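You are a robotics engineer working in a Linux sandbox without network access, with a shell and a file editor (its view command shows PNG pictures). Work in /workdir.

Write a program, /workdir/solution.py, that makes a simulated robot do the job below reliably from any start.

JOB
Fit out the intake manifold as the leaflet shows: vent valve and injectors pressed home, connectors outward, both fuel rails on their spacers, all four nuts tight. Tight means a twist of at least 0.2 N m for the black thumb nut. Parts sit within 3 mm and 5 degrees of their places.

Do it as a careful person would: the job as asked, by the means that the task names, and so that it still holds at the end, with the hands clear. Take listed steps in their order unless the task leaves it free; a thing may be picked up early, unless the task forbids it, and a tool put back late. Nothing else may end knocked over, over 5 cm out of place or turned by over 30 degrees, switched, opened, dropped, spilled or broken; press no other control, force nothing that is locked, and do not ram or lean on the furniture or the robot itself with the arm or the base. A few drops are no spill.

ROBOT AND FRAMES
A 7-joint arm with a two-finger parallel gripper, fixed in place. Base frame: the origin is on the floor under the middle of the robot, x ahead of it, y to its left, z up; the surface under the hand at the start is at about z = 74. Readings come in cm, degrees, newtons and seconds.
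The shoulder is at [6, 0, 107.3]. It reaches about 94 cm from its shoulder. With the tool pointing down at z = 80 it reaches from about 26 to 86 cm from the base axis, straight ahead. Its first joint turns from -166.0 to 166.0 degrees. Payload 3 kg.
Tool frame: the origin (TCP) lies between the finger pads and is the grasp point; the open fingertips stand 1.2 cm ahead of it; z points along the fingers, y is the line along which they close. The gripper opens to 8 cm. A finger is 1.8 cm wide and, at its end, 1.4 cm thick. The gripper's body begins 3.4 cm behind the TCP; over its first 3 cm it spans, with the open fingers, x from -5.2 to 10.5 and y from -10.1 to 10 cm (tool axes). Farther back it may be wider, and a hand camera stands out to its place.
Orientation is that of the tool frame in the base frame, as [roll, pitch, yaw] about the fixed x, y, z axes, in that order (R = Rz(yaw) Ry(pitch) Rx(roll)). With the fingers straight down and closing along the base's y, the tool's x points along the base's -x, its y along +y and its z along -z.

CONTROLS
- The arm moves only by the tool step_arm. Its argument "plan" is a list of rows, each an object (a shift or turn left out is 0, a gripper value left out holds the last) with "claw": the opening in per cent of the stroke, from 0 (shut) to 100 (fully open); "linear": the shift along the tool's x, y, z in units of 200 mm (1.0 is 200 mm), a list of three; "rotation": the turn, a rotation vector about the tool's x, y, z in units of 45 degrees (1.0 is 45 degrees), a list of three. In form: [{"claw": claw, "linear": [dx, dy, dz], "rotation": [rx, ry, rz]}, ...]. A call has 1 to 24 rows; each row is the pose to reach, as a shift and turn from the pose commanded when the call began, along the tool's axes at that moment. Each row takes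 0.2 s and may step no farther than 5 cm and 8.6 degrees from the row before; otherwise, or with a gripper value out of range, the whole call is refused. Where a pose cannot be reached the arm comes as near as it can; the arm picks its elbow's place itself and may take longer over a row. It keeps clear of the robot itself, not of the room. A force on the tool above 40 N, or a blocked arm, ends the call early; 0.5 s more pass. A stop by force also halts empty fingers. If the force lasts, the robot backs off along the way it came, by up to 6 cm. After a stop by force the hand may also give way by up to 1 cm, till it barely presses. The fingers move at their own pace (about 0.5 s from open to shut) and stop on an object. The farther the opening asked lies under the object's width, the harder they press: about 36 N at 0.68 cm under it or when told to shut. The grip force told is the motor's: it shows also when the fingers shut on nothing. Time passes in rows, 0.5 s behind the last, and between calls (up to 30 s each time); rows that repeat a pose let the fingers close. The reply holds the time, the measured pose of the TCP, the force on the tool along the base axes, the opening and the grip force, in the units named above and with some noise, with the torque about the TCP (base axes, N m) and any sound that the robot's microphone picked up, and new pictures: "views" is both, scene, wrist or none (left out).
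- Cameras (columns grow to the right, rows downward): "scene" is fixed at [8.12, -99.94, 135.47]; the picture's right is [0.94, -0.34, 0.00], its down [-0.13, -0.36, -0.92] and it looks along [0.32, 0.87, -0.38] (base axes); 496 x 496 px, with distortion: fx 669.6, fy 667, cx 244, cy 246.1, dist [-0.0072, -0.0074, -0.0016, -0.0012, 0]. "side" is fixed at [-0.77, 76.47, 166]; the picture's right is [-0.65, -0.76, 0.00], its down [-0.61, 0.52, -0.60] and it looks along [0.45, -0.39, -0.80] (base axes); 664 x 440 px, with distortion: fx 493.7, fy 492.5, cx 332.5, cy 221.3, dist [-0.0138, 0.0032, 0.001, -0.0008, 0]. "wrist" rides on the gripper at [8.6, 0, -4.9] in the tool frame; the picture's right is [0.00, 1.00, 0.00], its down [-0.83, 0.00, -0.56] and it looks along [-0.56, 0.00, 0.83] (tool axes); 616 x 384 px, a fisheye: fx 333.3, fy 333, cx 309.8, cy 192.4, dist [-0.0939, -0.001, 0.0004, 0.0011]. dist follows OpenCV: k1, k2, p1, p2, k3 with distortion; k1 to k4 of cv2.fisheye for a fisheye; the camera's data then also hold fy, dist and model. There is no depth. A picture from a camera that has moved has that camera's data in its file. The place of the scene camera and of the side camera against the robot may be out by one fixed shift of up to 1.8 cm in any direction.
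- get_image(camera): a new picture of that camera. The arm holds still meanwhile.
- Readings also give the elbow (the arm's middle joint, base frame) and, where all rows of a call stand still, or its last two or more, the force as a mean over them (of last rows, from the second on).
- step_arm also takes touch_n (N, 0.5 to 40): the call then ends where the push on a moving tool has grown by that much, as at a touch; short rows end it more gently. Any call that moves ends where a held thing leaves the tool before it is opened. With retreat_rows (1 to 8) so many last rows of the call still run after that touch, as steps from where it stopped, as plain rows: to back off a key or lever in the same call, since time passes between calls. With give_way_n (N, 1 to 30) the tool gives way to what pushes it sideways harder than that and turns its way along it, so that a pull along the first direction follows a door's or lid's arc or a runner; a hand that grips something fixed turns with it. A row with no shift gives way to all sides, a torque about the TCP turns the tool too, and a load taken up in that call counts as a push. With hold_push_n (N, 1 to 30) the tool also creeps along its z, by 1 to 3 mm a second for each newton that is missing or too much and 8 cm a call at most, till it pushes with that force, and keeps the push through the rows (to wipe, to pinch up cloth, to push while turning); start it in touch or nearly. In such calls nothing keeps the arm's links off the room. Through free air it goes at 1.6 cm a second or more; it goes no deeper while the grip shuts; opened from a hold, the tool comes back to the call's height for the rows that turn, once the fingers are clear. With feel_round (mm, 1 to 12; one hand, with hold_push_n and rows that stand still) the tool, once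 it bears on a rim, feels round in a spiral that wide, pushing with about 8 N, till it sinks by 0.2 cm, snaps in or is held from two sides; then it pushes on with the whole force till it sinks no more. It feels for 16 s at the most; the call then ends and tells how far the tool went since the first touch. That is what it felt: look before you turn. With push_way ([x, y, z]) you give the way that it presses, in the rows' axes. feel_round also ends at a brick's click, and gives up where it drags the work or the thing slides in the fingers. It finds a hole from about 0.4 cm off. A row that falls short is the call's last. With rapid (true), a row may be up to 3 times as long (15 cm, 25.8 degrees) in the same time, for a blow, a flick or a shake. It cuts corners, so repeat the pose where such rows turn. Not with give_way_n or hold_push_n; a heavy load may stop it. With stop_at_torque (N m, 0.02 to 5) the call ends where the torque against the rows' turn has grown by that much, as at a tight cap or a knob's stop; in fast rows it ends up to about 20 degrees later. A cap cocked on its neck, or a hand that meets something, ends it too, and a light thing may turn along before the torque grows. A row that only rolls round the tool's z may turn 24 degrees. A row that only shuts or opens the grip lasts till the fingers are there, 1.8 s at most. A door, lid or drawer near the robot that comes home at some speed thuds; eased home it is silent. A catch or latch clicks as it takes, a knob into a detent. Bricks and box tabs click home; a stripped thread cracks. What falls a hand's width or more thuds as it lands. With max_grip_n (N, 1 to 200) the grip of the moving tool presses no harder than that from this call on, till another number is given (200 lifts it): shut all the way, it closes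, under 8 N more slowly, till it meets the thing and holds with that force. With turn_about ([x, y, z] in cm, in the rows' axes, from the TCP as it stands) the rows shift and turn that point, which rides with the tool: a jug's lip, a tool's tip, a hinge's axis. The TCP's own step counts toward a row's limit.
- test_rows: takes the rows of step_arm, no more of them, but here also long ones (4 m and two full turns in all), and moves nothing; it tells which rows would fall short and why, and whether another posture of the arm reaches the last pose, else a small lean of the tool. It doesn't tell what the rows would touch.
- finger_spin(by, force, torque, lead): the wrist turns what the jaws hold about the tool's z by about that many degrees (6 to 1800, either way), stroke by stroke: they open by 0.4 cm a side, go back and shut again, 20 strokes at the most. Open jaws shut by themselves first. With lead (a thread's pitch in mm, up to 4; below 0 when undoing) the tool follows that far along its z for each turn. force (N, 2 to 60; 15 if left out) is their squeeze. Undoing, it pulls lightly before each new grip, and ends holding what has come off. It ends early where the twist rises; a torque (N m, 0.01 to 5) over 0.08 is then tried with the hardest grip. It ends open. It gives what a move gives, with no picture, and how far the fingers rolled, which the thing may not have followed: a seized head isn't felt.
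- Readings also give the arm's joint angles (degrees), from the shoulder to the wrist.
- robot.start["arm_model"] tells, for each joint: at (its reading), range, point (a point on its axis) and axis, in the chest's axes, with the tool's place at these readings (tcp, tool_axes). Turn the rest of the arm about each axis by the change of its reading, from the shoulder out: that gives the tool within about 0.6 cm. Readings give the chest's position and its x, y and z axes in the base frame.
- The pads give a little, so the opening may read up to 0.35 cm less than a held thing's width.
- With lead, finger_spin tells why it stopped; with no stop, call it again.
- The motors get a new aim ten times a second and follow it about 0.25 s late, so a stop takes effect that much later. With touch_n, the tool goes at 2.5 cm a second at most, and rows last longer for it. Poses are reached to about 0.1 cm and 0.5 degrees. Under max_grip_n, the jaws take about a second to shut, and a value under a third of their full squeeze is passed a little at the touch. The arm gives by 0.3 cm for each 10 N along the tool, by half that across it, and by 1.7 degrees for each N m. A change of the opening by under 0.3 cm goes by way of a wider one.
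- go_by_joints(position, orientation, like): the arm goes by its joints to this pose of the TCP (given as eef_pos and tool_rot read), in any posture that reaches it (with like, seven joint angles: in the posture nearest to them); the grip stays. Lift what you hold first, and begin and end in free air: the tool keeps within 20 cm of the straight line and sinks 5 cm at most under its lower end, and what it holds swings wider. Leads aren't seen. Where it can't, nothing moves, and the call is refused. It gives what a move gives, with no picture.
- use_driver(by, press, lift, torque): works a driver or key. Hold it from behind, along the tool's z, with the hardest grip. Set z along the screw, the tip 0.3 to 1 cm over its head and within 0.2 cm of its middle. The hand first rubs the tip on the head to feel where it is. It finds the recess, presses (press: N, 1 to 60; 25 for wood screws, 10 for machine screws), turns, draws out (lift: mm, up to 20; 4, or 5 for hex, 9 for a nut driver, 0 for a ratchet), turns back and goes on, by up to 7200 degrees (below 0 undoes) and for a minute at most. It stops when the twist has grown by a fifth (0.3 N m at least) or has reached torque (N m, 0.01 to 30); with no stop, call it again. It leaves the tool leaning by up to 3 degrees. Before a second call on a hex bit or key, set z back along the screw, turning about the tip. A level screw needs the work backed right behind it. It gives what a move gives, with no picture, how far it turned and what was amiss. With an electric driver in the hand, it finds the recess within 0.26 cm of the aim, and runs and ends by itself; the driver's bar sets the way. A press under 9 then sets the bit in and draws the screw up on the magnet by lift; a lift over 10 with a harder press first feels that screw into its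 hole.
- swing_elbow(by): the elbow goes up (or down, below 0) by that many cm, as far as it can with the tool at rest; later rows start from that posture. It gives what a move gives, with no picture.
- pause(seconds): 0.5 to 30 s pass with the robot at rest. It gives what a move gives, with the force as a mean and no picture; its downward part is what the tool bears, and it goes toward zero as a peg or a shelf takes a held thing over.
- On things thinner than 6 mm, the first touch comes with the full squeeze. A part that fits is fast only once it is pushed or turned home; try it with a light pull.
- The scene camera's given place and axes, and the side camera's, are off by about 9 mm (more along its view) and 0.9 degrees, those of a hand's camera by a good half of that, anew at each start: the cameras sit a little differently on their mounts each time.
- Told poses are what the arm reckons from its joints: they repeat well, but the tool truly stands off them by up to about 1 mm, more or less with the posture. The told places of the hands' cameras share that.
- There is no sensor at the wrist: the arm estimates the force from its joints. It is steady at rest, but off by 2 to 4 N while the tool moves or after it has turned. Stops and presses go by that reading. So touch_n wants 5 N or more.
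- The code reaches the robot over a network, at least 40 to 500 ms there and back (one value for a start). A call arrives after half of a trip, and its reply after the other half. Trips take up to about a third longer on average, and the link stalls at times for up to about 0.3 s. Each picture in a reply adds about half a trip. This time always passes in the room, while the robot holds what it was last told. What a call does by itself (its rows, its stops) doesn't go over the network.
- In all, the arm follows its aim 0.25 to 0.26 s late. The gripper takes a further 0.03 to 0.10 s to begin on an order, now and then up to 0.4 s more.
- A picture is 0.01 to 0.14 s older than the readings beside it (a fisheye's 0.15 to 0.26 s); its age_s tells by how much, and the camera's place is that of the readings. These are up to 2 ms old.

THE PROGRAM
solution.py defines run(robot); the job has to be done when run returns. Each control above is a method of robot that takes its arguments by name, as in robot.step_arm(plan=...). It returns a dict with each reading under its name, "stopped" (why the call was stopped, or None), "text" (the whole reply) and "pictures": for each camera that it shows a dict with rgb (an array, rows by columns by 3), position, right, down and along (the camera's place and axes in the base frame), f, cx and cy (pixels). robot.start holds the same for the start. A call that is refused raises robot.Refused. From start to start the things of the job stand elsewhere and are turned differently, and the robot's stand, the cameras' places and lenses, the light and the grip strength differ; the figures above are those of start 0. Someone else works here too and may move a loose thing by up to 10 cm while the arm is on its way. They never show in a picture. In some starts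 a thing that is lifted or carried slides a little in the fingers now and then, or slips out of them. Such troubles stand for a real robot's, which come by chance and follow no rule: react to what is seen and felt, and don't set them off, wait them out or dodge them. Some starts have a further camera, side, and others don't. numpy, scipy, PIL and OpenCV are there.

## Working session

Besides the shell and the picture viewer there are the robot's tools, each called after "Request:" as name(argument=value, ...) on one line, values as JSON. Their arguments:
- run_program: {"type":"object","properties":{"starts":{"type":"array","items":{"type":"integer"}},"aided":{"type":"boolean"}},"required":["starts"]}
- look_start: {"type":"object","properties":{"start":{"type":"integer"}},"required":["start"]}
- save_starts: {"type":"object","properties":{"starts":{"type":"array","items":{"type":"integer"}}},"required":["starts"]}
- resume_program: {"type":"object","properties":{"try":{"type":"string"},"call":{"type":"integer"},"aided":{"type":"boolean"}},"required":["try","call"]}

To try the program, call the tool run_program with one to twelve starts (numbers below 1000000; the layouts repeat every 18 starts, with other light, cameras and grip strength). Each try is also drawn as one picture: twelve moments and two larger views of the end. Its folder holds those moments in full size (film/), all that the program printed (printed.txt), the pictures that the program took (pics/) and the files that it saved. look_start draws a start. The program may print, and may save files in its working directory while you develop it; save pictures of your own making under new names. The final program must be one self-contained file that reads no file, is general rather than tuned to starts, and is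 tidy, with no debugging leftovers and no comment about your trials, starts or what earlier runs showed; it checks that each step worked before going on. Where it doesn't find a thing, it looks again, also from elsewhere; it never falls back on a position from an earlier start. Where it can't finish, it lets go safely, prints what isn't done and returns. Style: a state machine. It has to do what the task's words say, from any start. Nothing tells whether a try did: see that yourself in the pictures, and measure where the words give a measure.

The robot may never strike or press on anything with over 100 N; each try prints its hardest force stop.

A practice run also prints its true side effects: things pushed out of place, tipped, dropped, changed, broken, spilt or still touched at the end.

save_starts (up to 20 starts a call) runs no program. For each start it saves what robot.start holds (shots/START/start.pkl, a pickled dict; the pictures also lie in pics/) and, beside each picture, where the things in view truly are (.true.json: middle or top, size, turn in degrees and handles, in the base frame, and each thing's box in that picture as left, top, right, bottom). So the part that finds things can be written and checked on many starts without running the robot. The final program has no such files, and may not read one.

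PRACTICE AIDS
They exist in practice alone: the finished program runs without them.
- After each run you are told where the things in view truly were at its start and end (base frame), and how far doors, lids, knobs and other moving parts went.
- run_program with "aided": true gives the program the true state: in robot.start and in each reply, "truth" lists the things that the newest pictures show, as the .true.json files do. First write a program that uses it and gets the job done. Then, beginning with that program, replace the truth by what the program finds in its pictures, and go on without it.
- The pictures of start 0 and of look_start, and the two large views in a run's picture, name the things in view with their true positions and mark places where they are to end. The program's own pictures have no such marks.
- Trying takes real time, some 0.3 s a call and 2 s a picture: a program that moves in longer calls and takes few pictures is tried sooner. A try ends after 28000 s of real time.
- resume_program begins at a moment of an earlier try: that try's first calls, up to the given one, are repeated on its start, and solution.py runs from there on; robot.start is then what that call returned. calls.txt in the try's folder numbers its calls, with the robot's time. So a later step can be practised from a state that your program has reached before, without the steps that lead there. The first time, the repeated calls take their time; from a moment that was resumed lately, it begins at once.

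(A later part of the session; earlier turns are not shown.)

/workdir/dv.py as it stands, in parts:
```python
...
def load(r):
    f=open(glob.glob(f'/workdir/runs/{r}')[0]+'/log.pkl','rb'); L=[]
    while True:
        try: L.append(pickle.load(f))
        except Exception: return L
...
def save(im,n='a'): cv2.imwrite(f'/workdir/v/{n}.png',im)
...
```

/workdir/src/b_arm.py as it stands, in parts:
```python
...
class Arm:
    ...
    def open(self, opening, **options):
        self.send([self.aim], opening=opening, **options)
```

View /workdir/tmp/vfb.png

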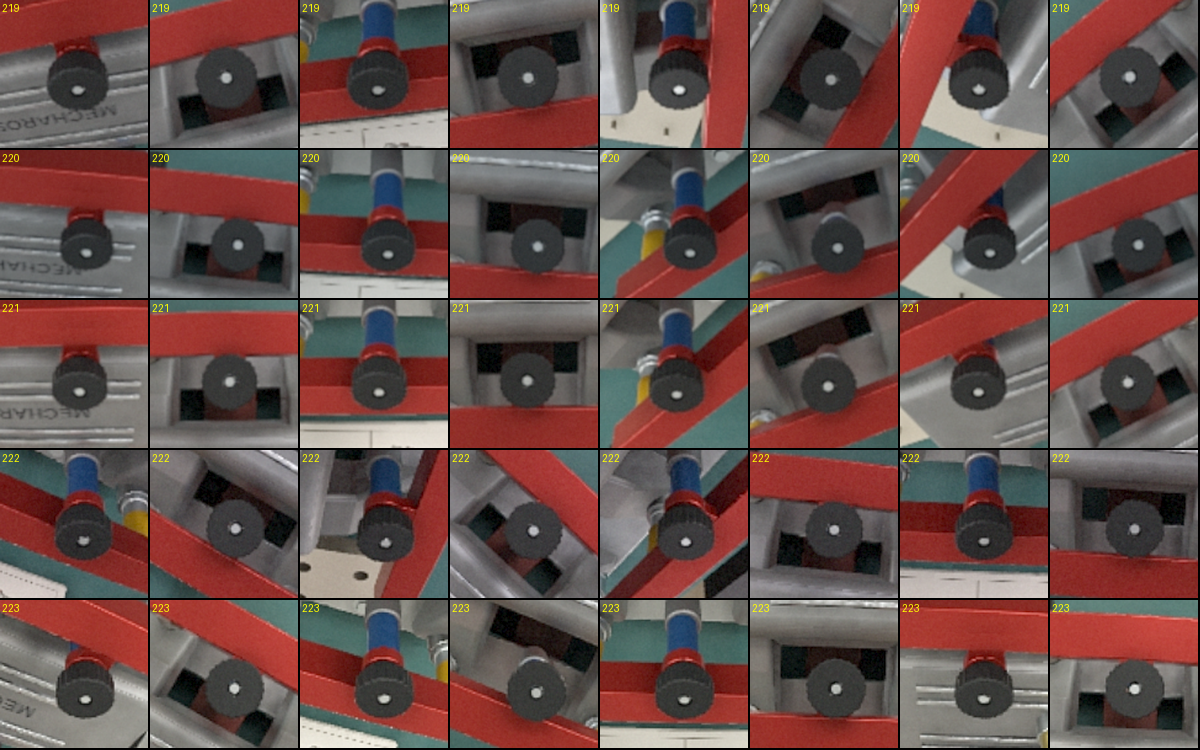

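View /workdir/runs/040_start218/film.png

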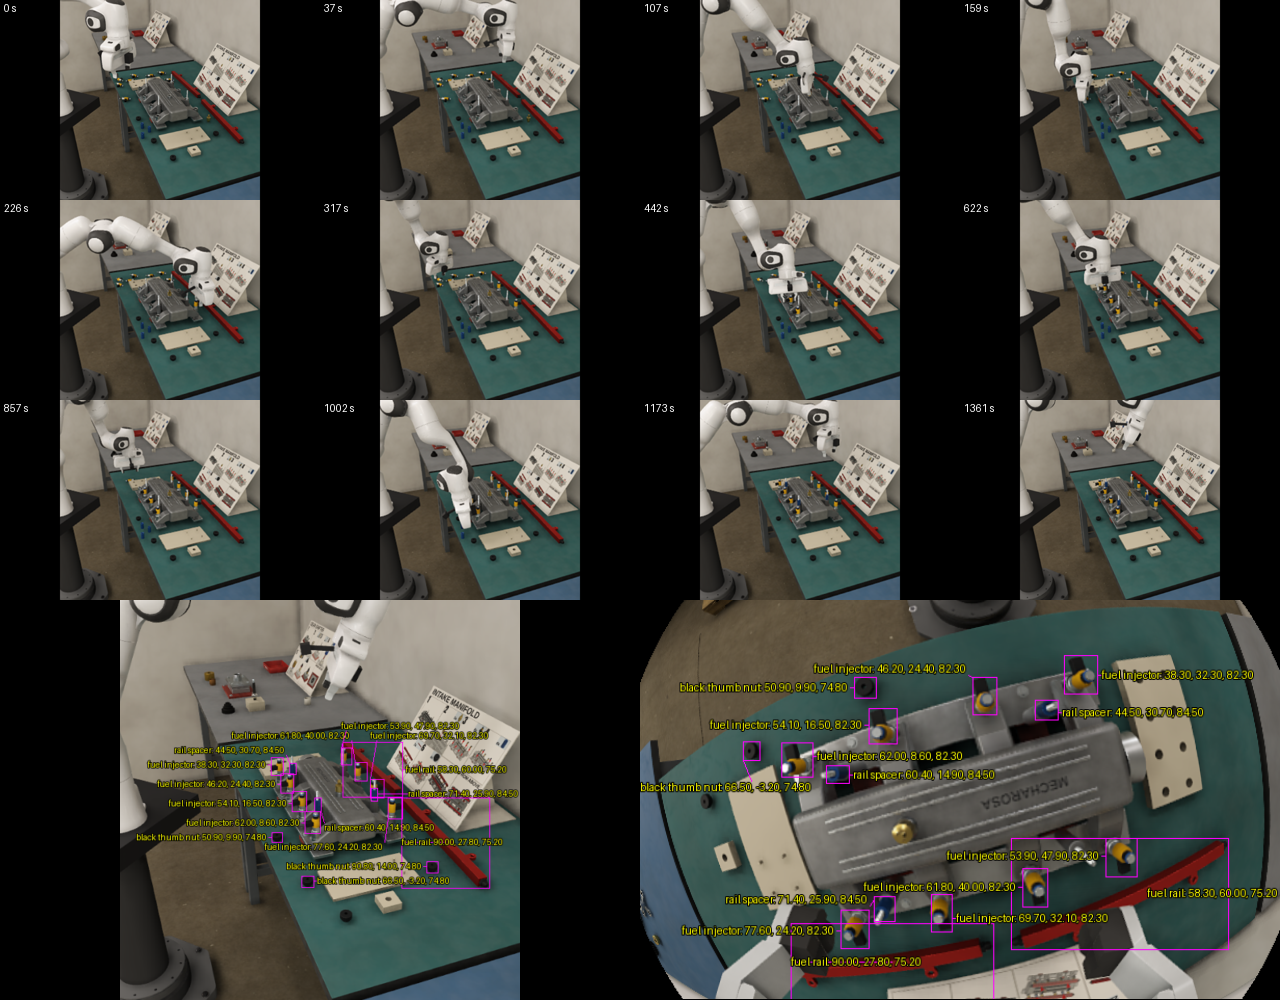

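```bash
cd /workdir; python3 -c "
from PIL import Image
M=Image.new('RGB',(616*2,384*3))
for i,n in enumerate(('002','004','007','008','010','012')):
    M.paste(Image.open(f'runs/040_start218/pics/{n}_wrist.png').point(lambda v:255*(v/255)**0.75),((i%2)*616,(i//2)*384))
M.save('tmp/l2.png')
"; cat src/c_shapes.py
```

```text
# ----------------------------------------------------------------------------- shapes

YELLOW, BRASS, RED, BLUE, GREEN, BLACK, METAL, BRIGHT, WOOD, PAPER, MAT, OTHER = range(12)


def evidence(rgb):
    """How much balanced colours look like each of the materials above, from 0 to 1."""
    r, g, b = np.moveaxis(rgb, -1, 0)
    top, least = np.maximum(np.maximum(r, g), b) + 10, np.minimum(np.minimum(r, g), b)
    warm, teal, gold = (r - b) / top, (g - r) / top, (g - b) / top
    tint = np.maximum(abs(warm), abs(teal))
    return np.stack([
        ramp(gold, 0.22, 0.42) * ramp(teal, 0.12, 0),
        ramp(gold, 0.14, 0.26) * ramp(warm, -0.02, 0.1) * ramp(teal, -0.45, -0.3),
        ramp(teal, -0.3, -0.55) * ramp(gold, 0.3, 0.15),
        ramp(gold, -0.1, -0.28) * ramp(warm, -0.25, -0.45),
        ramp(gold, 0.1, 0.22) * ramp(teal, 0.1, 0.25),
        ramp(top, 130, 90) * ramp(tint, 0.26, 0.15),
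        ramp(top, 60, 130) * ramp(tint, 0.28, 0.12),
        ramp(least, 40, 280),
        ramp(least, 80, 120) * ramp(warm, 0.04, 0.1) * ramp(gold, 0.3, 0.2),
        ramp(least, 80, 130) * ramp(tint, 0.22, 0.12),
        ramp(teal, 0.14, 0.24) * ramp(abs(gold), 0.2, 0.12),
        0 * top], -1)


class Shape:
    """A thing's outside, made of turned outlines and blocks.

    turned: (x, y, [(radius, z, material up to here), ...]), from the foot round to the top
    blocks: (middle, half sizes, material)
    rods:   (middle, half length, radius), the bulk of the turned parts for keeping clear
    """

    def __init__(self, name, turned=(), blocks=(), rods=(), key=OTHER, rests=(), grain=0.25):
        self.name, self.key, self.grain = name, key, grain
        self.round = not blocks
        self.bands = np.array([(x, y, *a[:2], b[0], b[1] + 1e-3 * (a[1] == b[1]), b[2])
                               for x, y, line in turned for a, b in zip(line, line[1:])]).reshape(-1, 7)
        self.blocks = np.array([(*middle, *half, material) for middle, half, material in blocks]).reshape(-1, 7)
        self.solids = np.array([(*middle, *half, 0) for middle, half, _ in blocks]
                               + [(*middle, 0, 0, half, radius) for middle, half, radius in rods])
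        self.boxes = np.c_[self.solids[:, :3], self.solids[:, 3:6] + self.solids[:, 6:] * [1, 1, 0]]
        self.rims, self.skin = [], []
        for band in self.bands:
            self.cover_band(*band)
        for block in self.blocks:
            self.cover_block(block[:3], block[3:6], block[6])
        self.rims, self.skin = np.unique(np.round(self.rims, 2), axis=0), np.array(self.skin)
        self.points = self.rims[:, :3]
        self.middle = (self.points.min(0) + self.points.max(0)) / 2
        self.height, self.radius = self.points[:, 2].max(), self.points[:, 0].max()
        self.core = self.middle * UP
        marked = self.skin[self.skin[:, 6] == key, :3]
        self.mark = marked.mean(0) if len(marked) else self.middle
        self.rests = [np.eye(3), *rests]

    def cover_band(self, x, y, r0, z0, r1, z1, material):
        for r, z in ((r0, z0), (r1, z1)):
            self.rims += [(x + r * c, y + r * s, z, -s, c, 0) for c, s, _ in circle(4 * int(1.6 * r / self.grain + 1)) if r]
        length = np.hypot(r1 - r0, z1 - z0)
        count = int(length * (r0 + r1) * np.pi / (2 * self.grain) ** 2) + 1
        for k in range(count):
            t, c, s = (k + 0.5) / count, np.cos(2.4 * len(self.skin)), np.sin(2.4 * len(self.skin))
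            r, out = r0 + t * (r1 - r0), (z1 - z0) / length
            self.skin.append((x + r * c, y + r * s, z0 + t * (z1 - z0), out * c, out * s, (r0 - r1) / length, material))

    def cover_block(self, middle, half, material):
        def steps(size, pitch):
            count = int(2 * size / pitch) + 1
            return ((np.arange(count) + 0.5) / count * 2 - 1) * size

        for k in range(3):
            (a, b, c), (ha, hb, hc) = np.roll(np.eye(3), k, 0), np.roll(half, k)
            for side in (-1, 1):
                self.rims += [(*(middle + t * a + side * hb * b + other * hc * c), *a)
                              for other in (-1, 1) for t in steps(ha, min(self.grain, ha / 2))]
                self.skin += [(*(middle + side * ha * a + s * b + t * c), *(side * a), material)
                              for s in steps(hb, 2.2 * self.grain) for t in steps(hc, 2.2 * self.grain)]

    def aspects(self):
        """Some points of the skin, directions all round, and how much each point tells when seen from each."""
        skin, ways = self.skin[::len(self.skin) // 130 + 1], sphere(200)
        share = np.bincount(skin[:, 6].astype(int))[skin[:, 6].astype(int)]
        shown = [self.cast(eye, unit(skin[:, :3] - eye))[0] > norm(skin[:, :3] - eye) - 0.1 for eye in self.middle + 40 * ways]
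        return skin, ways, shown * ramp(ways @ skin[:, 3:6].T, 0.1, 0.7) / np.sqrt(share)

    def outline(self, eye):
        """Points, with directions, on all rims and on the flanks of turned parts as seen from eye."""
        found = [self.rims]
        for x, y, r0, z0, r1, z1, _ in self.bands:
            away = eye[:2] - (x, y)
            share = (r0 + (r1 - r0) * (eye[2] - z0) / (z1 - z0)) / (norm(away) + 1e-9)
            count = int(abs(z1 - z0) / self.grain + 0.7)
            if abs(share) < 1 and count:
                t = (np.arange(count)[:, None] + 0.5) / count
                for a in np.arctan2(away[1], away[0]) + np.arccos(share) * np.array([-1, 1]):
                    foot, top = (np.array([x + r * np.cos(a), y + r * np.sin(a), z]) for r, z in ((r0, z0), (r1, z1)))
                    found.append(np.c_[foot + t * (top - foot), np.tile(unit(top - foot), (count, 1))])
        found = np.concatenate(found)
        return found[:, :3], found[:, 3:]

    def cast(self, eye, rays):
        """How far each ray goes until it meets the shape, and which material it meets."""
        x, y, r0, z0, r1, z1, material = self.bands.T
        dx, dy, dz = rays.T[:, :, None]
        slope = (r1 - r0) / (z1 - z0)
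        radius, x, y = r0 + slope * (eye[2] - z0), eye[0] - x, eye[1] - y
        a, b = dx ** 2 + dy ** 2 - (slope * dz) ** 2 + 1e-12, x * dx + y * dy - radius * slope * dz
        square = b * b - a * (x * x + y * y - radius ** 2)
        depths = [np.full((len(rays), 1), 1e5)]
        for sign in (-1, 1):
            t = (sign * np.sqrt(np.maximum(square, 0)) - b) / a
            z = eye[2] + t * dz
            depths.append(np.where((square > 0) & (t > 0) & ((z - z0) * (z - z1) <= 0), t, np.inf))
        depths.append(enter_boxes(eye - self.blocks[:, :3], rays[:, None], self.blocks[:, 3:6]))
        depths = np.concatenate(depths, 1)
        return depths.min(1), np.r_[OTHER, material, material, self.blocks[:, 6]].astype(int)[depths.argmin(1)]


def enter_boxes(eye, rays, half):
    """How far rays go until they enter boxes; all is given in the boxes' own frames."""
    inverse = 1 / (rays + 1e-12)
    middle, spread = -eye * inverse, half * abs(inverse)
    near, far = middle - spread, middle + spread
    near = np.maximum(np.maximum(near[..., 0], near[..., 1]), near[..., 2])
    far = np.minimum(np.minimum(far[..., 0], far[..., 1]), far[..., 2])
    return np.where((near < far) & (near > 0), near, np.inf)


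def slab(name, x, y, z, material):
    return Shape(name, blocks=[((0, 0, z / 2), (x / 2, y / 2, z / 2), material)], key=material, grain=0.12 * np.sqrt(x + y))


# The manifold's frame: on the bench under its middle, x from the throttle to the blind end.
PITCH, PORT_ROW, STUD_ROW = 11.18, 10.2, 7.8
PORTS = np.array([[k * PITCH, side * PORT_ROW, 6.3] for side in (-1, 1) for k in (-1.5, -0.5, 0.5, 1.5)])
POSTS = np.array([[k * PITCH, side * STUD_ROW, 9.0] for side in (-1, 1) for k in (-1, 1)])
VENT = np.array([6.0, 0.0, 10.3])
STUD_TOP = 14.3
LEDGE = np.array([20.0, 0.0, 9.0])  # the upper edge of the plenum's blind end

LYING, UPENDED = turn(EY, 90), turn(EY, 180)

MANIFOLD = Shape(
    "manifold",
    turned=[(x, y, [(1.2, z - 1.2), (1.2, z, OTHER), (bore + 0.22, z, BRIGHT), (bore, z - 0.25, BRIGHT),
                    (bore, z - 1.2, BLACK), (0, z - 1.19, BLACK)])
            for (x, y, z), bore in zip([VENT, *PORTS], [0.6] + 8 * [0.69])]
    + [(x, y, [(0.95, 1.8), (0.95, z, OTHER), (0.3, z, OTHER), (0.3, z + 0.7, OTHER), (0.3, STUD_TOP - 0.08, BRIGHT),
               (0.22, STUD_TOP, BRIGHT), (0, STUD_TOP, BRIGHT)]) for x, y, z in POSTS],
    rods=[((x, y, z - 1.2), 1.2, 1.2) for x, y, z in [*PORTS, VENT]]
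    + [((x, y, z / 2), z / 2, 0.95) for x, y, z in POSTS] + [((x, y, STUD_TOP - 3), 3, 0.3) for x, y, _ in POSTS])
CASTING = Shape(
    "casting",
    blocks=[((0, 0, 6), (20, 5, 3), METAL), ((-21.4, 0, 6), (1.4, 2.7, 2.7), METAL)]
    + [((0, side * 9.8, 1), (21.1, 2.5, 1.05), METAL) for side in (-1, 1)]
    + [((x, np.sign(y) * at, top / 2 + 1), (1.85, half, top / 2 - 1), METAL)
       for x, y, _ in PORTS for at, half, top in ((6, 1, 7.3), (7.6, 0.6, 6.7), (8.8, 0.6, 5.7), (10.5, 1.1, 4.6))], grain=9)
INJECTOR = Shape(
    "injector",
    turned=[(0, 0, [(0, 0), (0.44, 0, METAL), (0.54, 0.12, METAL), (0.54, 0.35, METAL), (0.67, 0.52, GREEN),
                    (0.56, 0.7, GREEN), (0.62, 0.8, METAL), (0.62, 1.38, BLACK), (0.95, 1.38, METAL),
                    (0.95, 1.68, METAL), (0.85, 1.68, METAL), (0.85, 2.9, METAL), (0.95, 2.9, YELLOW),
                    (0.95, 4.9, YELLOW), (0.65, 5.22, YELLOW), (0.62, 5.92, BLACK), (0.67, 6.1, BLUE),
                    (0.54, 6.27, BLUE), (0.54, 6.5, METAL), (0.44, 6.6, METAL), (0, 6.6, METAL)])],
    blocks=[((0, 1.7, 3.95), (0.68, 0.93, 0.57), BLACK)],
    rods=[((0, 0, 3.3), 3.3, 0.65), ((0, 0, 3.25), 1.9, 0.95)], key=YELLOW,
    rests=[LYING @ turn(UP, roll) for roll in (-10, 90, 190)] + [turn(EX, -58)])
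VALVE = Shape(
    "vent valve",
    turned=[(0, 0, [(0, 0), (0.5, 0, BRASS), (0.55, 0.1, BRASS), (0.55, 1.08, BRASS), (0.98, 1.08, BRASS),
                    (0.98, 2.7, BRASS), (0.4, 3.08, BRASS), (0.4, 3.58, BRASS), (0.49, 3.58, BRASS),
                    (0.35, 4.17, BRASS), (0, 4.17, BRASS)])],
    rods=[((0, 0, 2.1), 2.1, 0.5), ((0, 0, 1.95), 0.87, 1.0)], key=BRASS, rests=[LYING])
SPACER = Shape(
    "spacer",
    turned=[(0, 0, [(0, 0), (0.74, 0, BLUE), (0.8, 0.06, BLUE), (0.8, 2.94, BLUE), (0.74, 3, BLUE), (0, 3, BLUE)])],
    rods=[((0, 0, 1.5), 1.5, 0.8)], key=BLUE, rests=[LYING], grain=0.18)
NUT = Shape(
    "nut",
    turned=[(0, 0, [(0, 0), (0.8, 0, BLACK), (0.8, 0.6, BLACK), (1.28, 0.65, BLACK), (1.28, 1.6, BLACK),
                    (1.18, 1.7, BLACK), (0, 1.7, BLACK)])],
    rods=[((0, 0, 0.85), 0.85, 1.3)], key=BLACK, rests=[LYING, UPENDED, turn(EY, 53)], grain=0.2)
EARS = np.array([[k * PITCH, STUD_ROW - PORT_ROW, 1.6] for k in (-1, 1)])
RAIL = Shape(
    "fuel rail",
    turned=[(x, y, [(0.38, z), (1.0, z, RED), (1.0, z + 0.8, RED), (0.38, z + 0.8, RED), (0.38, z, RED)])
            for x, y, z in EARS],
    blocks=[((0, 0, 1.2), (20.1, 1.06, 1.16), RED)] + [((x, y + 0.95, z + 0.4), (0.8, 0.4, 0.4), RED) for x, y, z in EARS]
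    + [((side * 20.6, 0, 1.2), (0.5, 0.6, 0.6), BLACK) for side in (-1, 1)],
    rods=[((x, y, z + 0.4), 0.4, 1.0) for x, y, z in EARS], key=RED, grain=0.4,
    rests=[turn(EX, roll) for roll in (90, 180, 270)])
RACK = slab("injector rack", 11.1, 21.6, 1.9, WOOD)
BOARD = slab("peg board", 10.7, 21.6, 0.75, WOOD)
BLOCK = slab("valve block", 4.4, 4.4, 1.8, WOOD)
LEAFLET = slab("leaflet", 42.0, 0.3, 29.7, PAPER)
LEAFLET_LEAN = 28.6
PEGS = Shape("pegs", turned=[(0, 0, [(0.25, 0.75), (0.25, 2.0, WOOD)])],
             rods=[((x, y, 1.0), 1.0, 0.25) for x in (-2.65, 2.65) for y in (2.7, 8.0)])
```

View /workdir/tmp/l2.png

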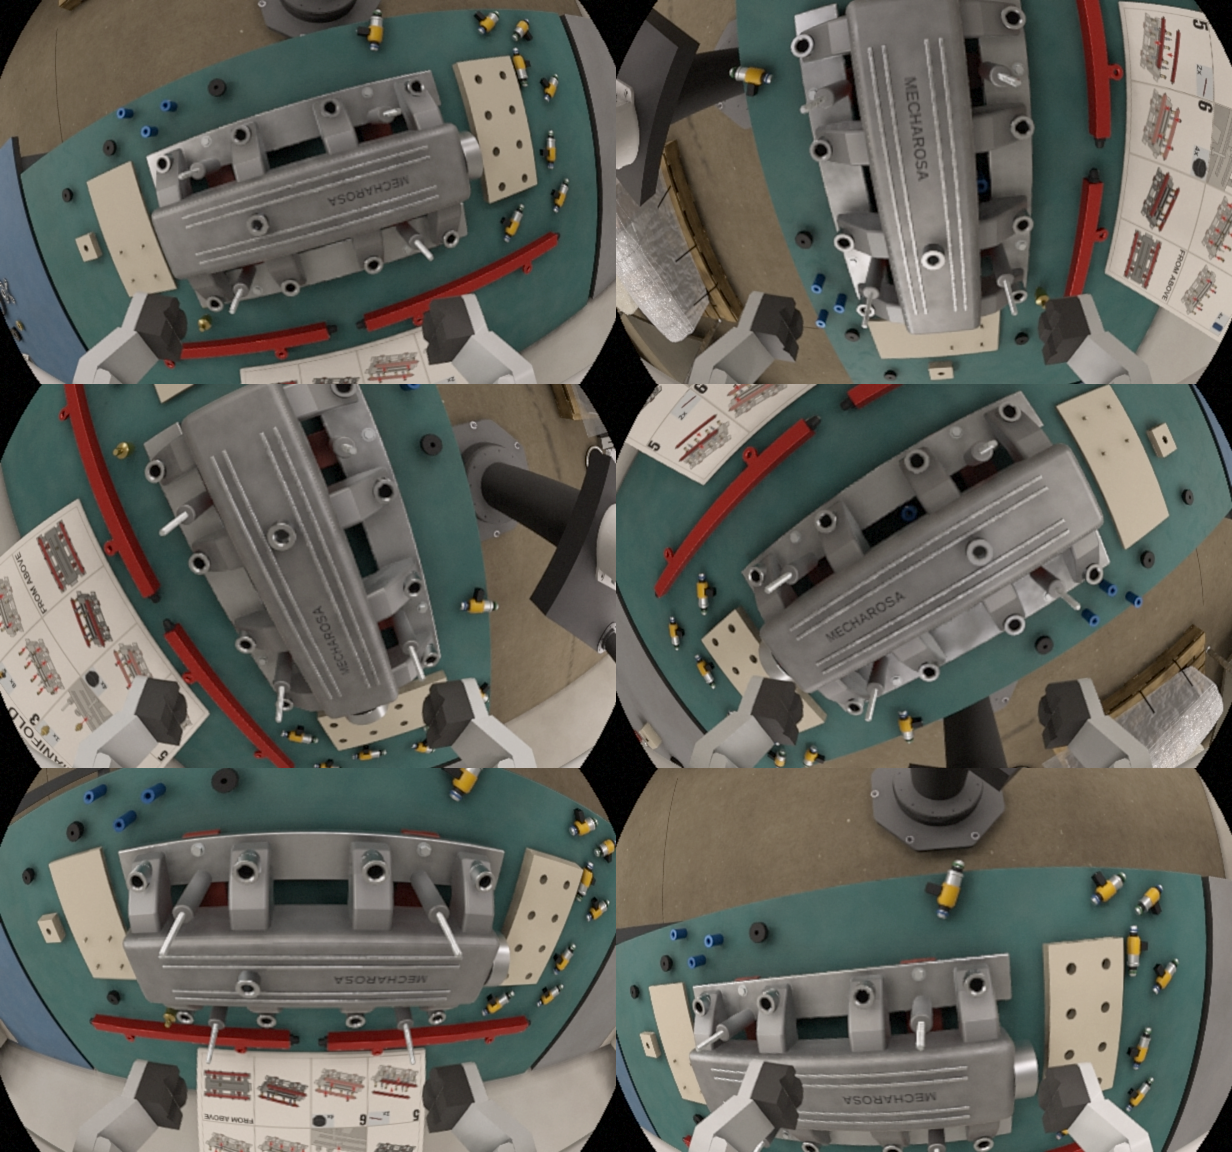

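```bash
cd /workdir; ls shots/2 shots/2/pics shots/20/pics; for f in shots/2/pics/*.true.json shots/20/pics/*.true.json; do echo $f; python3 - "$f" <<'E'
import json,sys
j=json.load(open(sys.argv[1]))
L=j if isinstance(j,list) else j.get('things',j)
for t in L:
    s=json.dumps(t)
    if 'spacer' in s or 'manifold' in s: print(s[:260])
E
done; cat src/d_world.py; ls -d runs/*_start2 runs/*_start20 runs/*_start38 runs/*_start56 runs/*_start74 runs/*_start92 runs/*_start110 runs/*_start128 2>/dev/null
```

```text
shots/2:
pics
start.pkl

shots/2/pics:
000_scene.json
000_scene.png
000_scene.true.json
000_side.json
000_side.png
000_side.true.json
000_wrist.json
000_wrist.png
000_wrist.true.json

shots/20/pics:
000_scene.json
000_scene.png
000_scene.true.json
000_side.json
000_side.png
000_side.true.json
000_wrist.json
000_wrist.png
000_wrist.true.json
shots/2/pics/000_scene.true.json
{"name": "rail spacer", "centre": [56.2, 4.5, 75.5], "size": [1.6, 1.6, 3.0], "yaw": -76.0, "tilt": 0, "foot_top_z": [74.0, 77.0], "box": [198, 315, 206, 332]}
{"name": "rail spacer", "centre": [60.8, 3.2, 75.5], "size": [1.6, 1.6, 3.0], "yaw": -53.0, "tilt": 0, "foot_top_z": [74.0, 77.0], "box": [217, 320, 226, 338]}
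{"name": "rail spacer", "centre": [60.3, -2.5, 75.5], "size": [1.6, 1.6, 3.0], "yaw": 156.0, "tilt": 0, "foot_top_z": [74.0, 77.0], "box": [203, 334, 213, 353]}
shots/2/pics/000_side.true.json
{"name": "rail spacer", "centre": [56.2, 4.5, 75.5], "size": [1.6, 1.6, 3.0], "yaw": -76.0, "tilt": 0, "foot_top_z": [74.0, 77.0], "box": [361, 311, 370, 325]}
{"name": "rail spacer", "centre": [60.8, 3.2, 75.5], "size": [1.6, 1.6, 3.0], "yaw": -53.0, "tilt": 0, "foot_top_z": [74.0, 77.0], "box": [385, 315, 394, 329]}
{"name": "rail spacer", "centre": [60.3, -2.5, 75.5], "size": [1.6, 1.6, 3.0], "yaw": 156.0, "tilt": 0, "foot_top_z": [74.0, 77.0], "box": [385, 341, 395, 355]}
shots/2/pics/000_wrist.true.json
{"name": "rail spacer", "centre": [56.2, 4.5, 75.5], "size": [1.6, 1.6, 3.0], "yaw": -76.0, "tilt": 0, "foot_top_z": [74.0, 77.0], "box": [102, 282, 115, 298]}
{"name": "rail spacer", "centre": [60.8, 3.2, 75.5], "size": [1.6, 1.6, 3.0], "yaw": -53.0, "tilt": 0, "foot_top_z": [74.0, 77.0], "box": [106, 294, 118, 309]}
{"name": "rail spacer", "centre": [60.3, -2.5, 75.5], "size": [1.6, 1.6, 3.0], "yaw": 156.0, "tilt": 0, "foot_top_z": [74.0, 77.0], "box": [90, 289, 102, 304]}
shots/20/pics/000_scene.true.json
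{"name": "rail spacer", "centre": [56.2, 4.5, 75.5], "size": [1.6, 1.6, 3.0], "yaw": -76.0, "tilt": 0, "foot_top_z": [74.0, 77.0], "box": [326, 243, 332, 254]}
{"name": "rail spacer", "centre": [60.8, 3.2, 75.5], "size": [1.6, 1.6, 3.0], "yaw": -53.0, "tilt": 0, "foot_top_z": [74.0, 77.0], "box": [321, 238, 327, 249]}
{"name": "rail spacer", "centre": [60.3, -2.5, 75.5], "size": [1.6, 1.6, 3.0], "yaw": 156.0, "tilt": 0, "foot_top_z": [74.0, 77.0], "box": [338, 236, 345, 247]}
shots/20/pics/000_side.true.json
{"name": "rail spacer", "centre": [56.2, 4.5, 75.5], "size": [1.6, 1.6, 3.0], "yaw": -76.0, "tilt": 0, "foot_top_z": [74.0, 77.0], "box": [302, 295, 310, 309]}
{"name": "rail spacer", "centre": [60.8, 3.2, 75.5], "size": [1.6, 1.6, 3.0], "yaw": -53.0, "tilt": 0, "foot_top_z": [74.0, 77.0], "box": [321, 303, 329, 318]}
{"name": "rail spacer", "centre": [60.3, -2.5, 75.5], "size": [1.6, 1.6, 3.0], "yaw": 156.0, "tilt": 0, "foot_top_z": [74.0, 77.0], "box": [311, 326, 319, 342]}
shots/20/pics/000_wrist.true.json
{"name": "rail spacer", "centre": [56.2, 4.5, 75.5], "size": [1.6, 1.6, 3.0], "yaw": -76.0, "tilt": 0, "foot_top_z": [74.0, 77.0], "box": [153, 126, 172, 146]}
{"name": "rail spacer", "centre": [60.8, 3.2, 75.5], "size": [1.6, 1.6, 3.0], "yaw": -53.0, "tilt": 0, "foot_top_z": [74.0, 77.0], "box": [153, 156, 170, 175]}
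{"name": "rail spacer", "centre": [60.3, -2.5, 75.5], "size": [1.6, 1.6, 3.0], "yaw": 156.0, "tilt": 0, "foot_top_z": [74.0, 77.0], "box": [123, 155, 139, 173]}
# ------------------------------------------------------------------------------ world

class Thing:
    def __init__(self, shape, pose, score=1.0, views=(), seat=None):
        self.shape, self.pose, self.score = shape, pose, score
        self.seat = seat    # where it is fitted
        self.views = views  # the pictures it was found in
        self.hemmed = None  # whether parts yet to be fitted would bar the way to it

    @property
    def middle(self):
        return self.pose(self.shape.middle)


class Seat:
    """A part's place in the manifold's frame, and how far above it the part first meets its bore or stud."""

    def __init__(self, shape, place, depth):
        self.shape, self.depth = shape, depth
        self.pose = Pose(place, turn(UP, 0 if place[1] >= 0 else 180))
        self.cramped = (shape is INJECTOR) * ramp(norm(level(place - VENT)), 21, 11)
        self.fast = False   # its part has snapped in, or is pressed or screwed down
        self.sound = False  # its part was found to be as it should
        self.done = False   # nothing more is to be done here
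        self.corrections = 0


def leaflet_steps():
    """The seats, step by step."""
    return [[Seat(VALVE, VENT - 1.1 * UP, 1.1)],
            [Seat(INJECTOR, port - 1.3 * UP, 1.3) for port in PORTS],
            [Seat(SPACER, post, 5.3) for post in POSTS],
            [Seat(RAIL, np.array([0, side * PORT_ROW, 10.4]), 2.3) for side in (-1, 1)],
            [Seat(NUT, post + 3.8 * UP, 1.5) for post in POSTS]]


def hand_boxes(gap):
    """The hand's bulk in the tool frame, as rows of middle and half sizes. The fingers come first."""
    spans = [((-x, x), side * (gap / 2 + np.array(y)), z) for x, y, z in
             ((0.9, (0, 1.4), (-0.8, 1.2)), (0.95, (0.1, 1.85), (-1.6, -0.8)), (1.05, (0.3, 2.55), (-3.4, -1.6)))
             for side in (-1, 1)]
    spans += [((-2, 2), (-10.1, 10.1), (-9, -3.4)), ((-5.3, -2), (-1.7, 1.7), (-9, -4.5)),
              ((-3.2, 3.2), (-10.3, 10.3), (-12.3, -8.3)), ((6.3, 11), (-1.8, 1.8), (-9.5, -5.1)),
              ((2, 6.5), (-1.8, 1.8), (-10, -7.3)), ((-4.6, 4.6), (-4.6, 4.6), (-27, -10)),
              ((-3.2, 3.2), (-9, -4), (-16, -11))]
    spans = np.array(spans)
    return np.c_[spans.mean(2), np.ptp(spans, axis=2) / 2]


def solids_of(things):
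    """Middles, axes, half sizes and radii of all the boxes and rods of these things."""
    middles = np.concatenate([t.pose(t.shape.solids[:, :3]) for t in things])
    axes = np.concatenate([[t.pose.R] * len(t.shape.solids) for t in things])
    sizes = np.concatenate([t.shape.solids[:, 3:] for t in things])
    return middles, axes, sizes[:, :3], sizes[:, 3]


def clearance(poses, boxes, things, enough=2.0):
    """For each pose the gap between boxes that ride on it and the things; negative where they overlap."""
    p, R = stack(poses)
    middles, axes, half, radius = solids_of(things)
    bounds = half + radius[:, None] * [1, 1, 0]
    least = np.full(len(p), enough)
    for box in boxes:
        between = (p + R @ box[:3])[:, None] - middles
        rough = norm(np.maximum(abs(np.einsum("psi,sij->psj", between, axes)) - bounds, 0)) - norm(box[3:6])
        i, k = np.nonzero(rough < least[:, None])
        own = np.swapaxes(R[i], 1, 2) @ axes[k]
        offset = np.einsum("ni,nij->nj", between[i, k], axes[k])
        crossed = np.cross(own[:, :, None], np.eye(3)).reshape(-1, 9, 3)
        lines = unit(np.concatenate([own, np.broadcast_to(np.eye(3), own.shape), crossed + 1e-6], 1))
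        gaps = (abs(lines @ offset[..., None]) - abs(lines) @ half[k][..., None])[..., 0]
        gaps -= radius[k, None] * norm(lines[..., :2]) + abs(lines @ np.swapaxes(own, 1, 2)) @ box[3:6]
        np.minimum.at(least, i, gaps.max(1, initial=-99))
    return least


def lowest(poses, boxes):
    p, R = stack(poses)
    return p[:, 2] + (R[:, 2] @ boxes[:, :3].T - abs(R[:, 2]) @ boxes[:, 3:6].T).min(1)


class World:
    """What is known to be on the bench."""

    def __init__(self, frame):
        self.manifold, self.casting = Thing(MANIFOLD, frame), Thing(CASTING, frame)
        self.things = [self.manifold, self.casting]
        self.mat = None  # the outline of the bench's top

    @property
    def frame(self):
        return self.manifold.pose

    @property
    def bench(self):
        return self.frame.p[2]

    @property
    def bulky(self):
        return [t for t in self.things if t.shape is not PEGS]

    def others(self, *skipped):
        return [t for t in self.things if t not in skipped]

    def loose(self, shape):
        return [t for t in self.things if t.shape is shape and t.seat is None]

    def fitted(self, shape):
        return [t for t in self.things if t.shape is shape and t.seat is not None]

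    def margin(self, point):
        """How far inside the bench's edge a point lies."""
        return cv2.pointPolygonTest(self.mat, (float(point[0]), float(point[1])), True)

    def floor(self, point):
        """Height of what a thing at this point would lie on."""
        middles, axes, half, _ = solids_of([t for t in self.things if t.shape in (CASTING, RACK, BOARD, BLOCK)])
        drop = enter_boxes(np.einsum("si,sij->sj", point - middles, axes), -axes[:, 2], half).min()
        return max(self.bench, point[2] - drop)

    @staticmethod
    def explains(view, pixel, things):
        """Whether one of these things lies along the pixel's ray."""
        if not things:
            return False
        middles, axes, half, radius = solids_of(things)
        eye = np.einsum("si,sij->sj", view.pose.p - middles, axes)
        return np.isfinite(enter_boxes(eye, view.ray(pixel) @ axes, half + radius[:, None] * [0.9, 0.9, 0] + 0.1)).any()

    @staticmethod
    def beside_fingers(view, points):
        fingers, rays = hand_boxes(view.gap)[:6], (points - view.pose.p) @ view.tool.R
        return enter_boxes(view.tool.local(view.pose.p) - fingers[:, :3], rays[:, None], fingers[:, 3:] + 0.1).min(1) > 1

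    def hidden(self, eye, points, skipped=()):
        """Which points have a known thing in front of them."""
        rays, hidden = points - eye, np.zeros(len(points), bool)
        middles, axes, half, radius = solids_of(self.others(*skipped))
        half = half + radius[:, None] * [0.9, 0.9, 0]
        cone = angle(rays, rays.mean(0)).max() + np.degrees(np.arcsin(np.minimum(1, norm(half) / norm(middles - eye))))
        for k in np.nonzero((angle(middles - eye, rays.mean(0)) < cone) | (norm(half) > norm(middles - eye)))[0]:
            hidden |= enter_boxes((eye - middles[k]) @ axes[k], rays @ axes[k], half[k]) < 1 - 0.3 / norm(rays)
        return hidden

    def shows(self, view, points, skipped=()):
        """Which points lie in the picture with neither a finger nor a known thing in front."""
        seen = view.holds(view.project(points))
        if seen.any():
            seen[seen] = self.beside_fingers(view, points[seen]) & ~self.hidden(view.pose.p, points[seen], skipped)
        return seen


runs/005_start2
```

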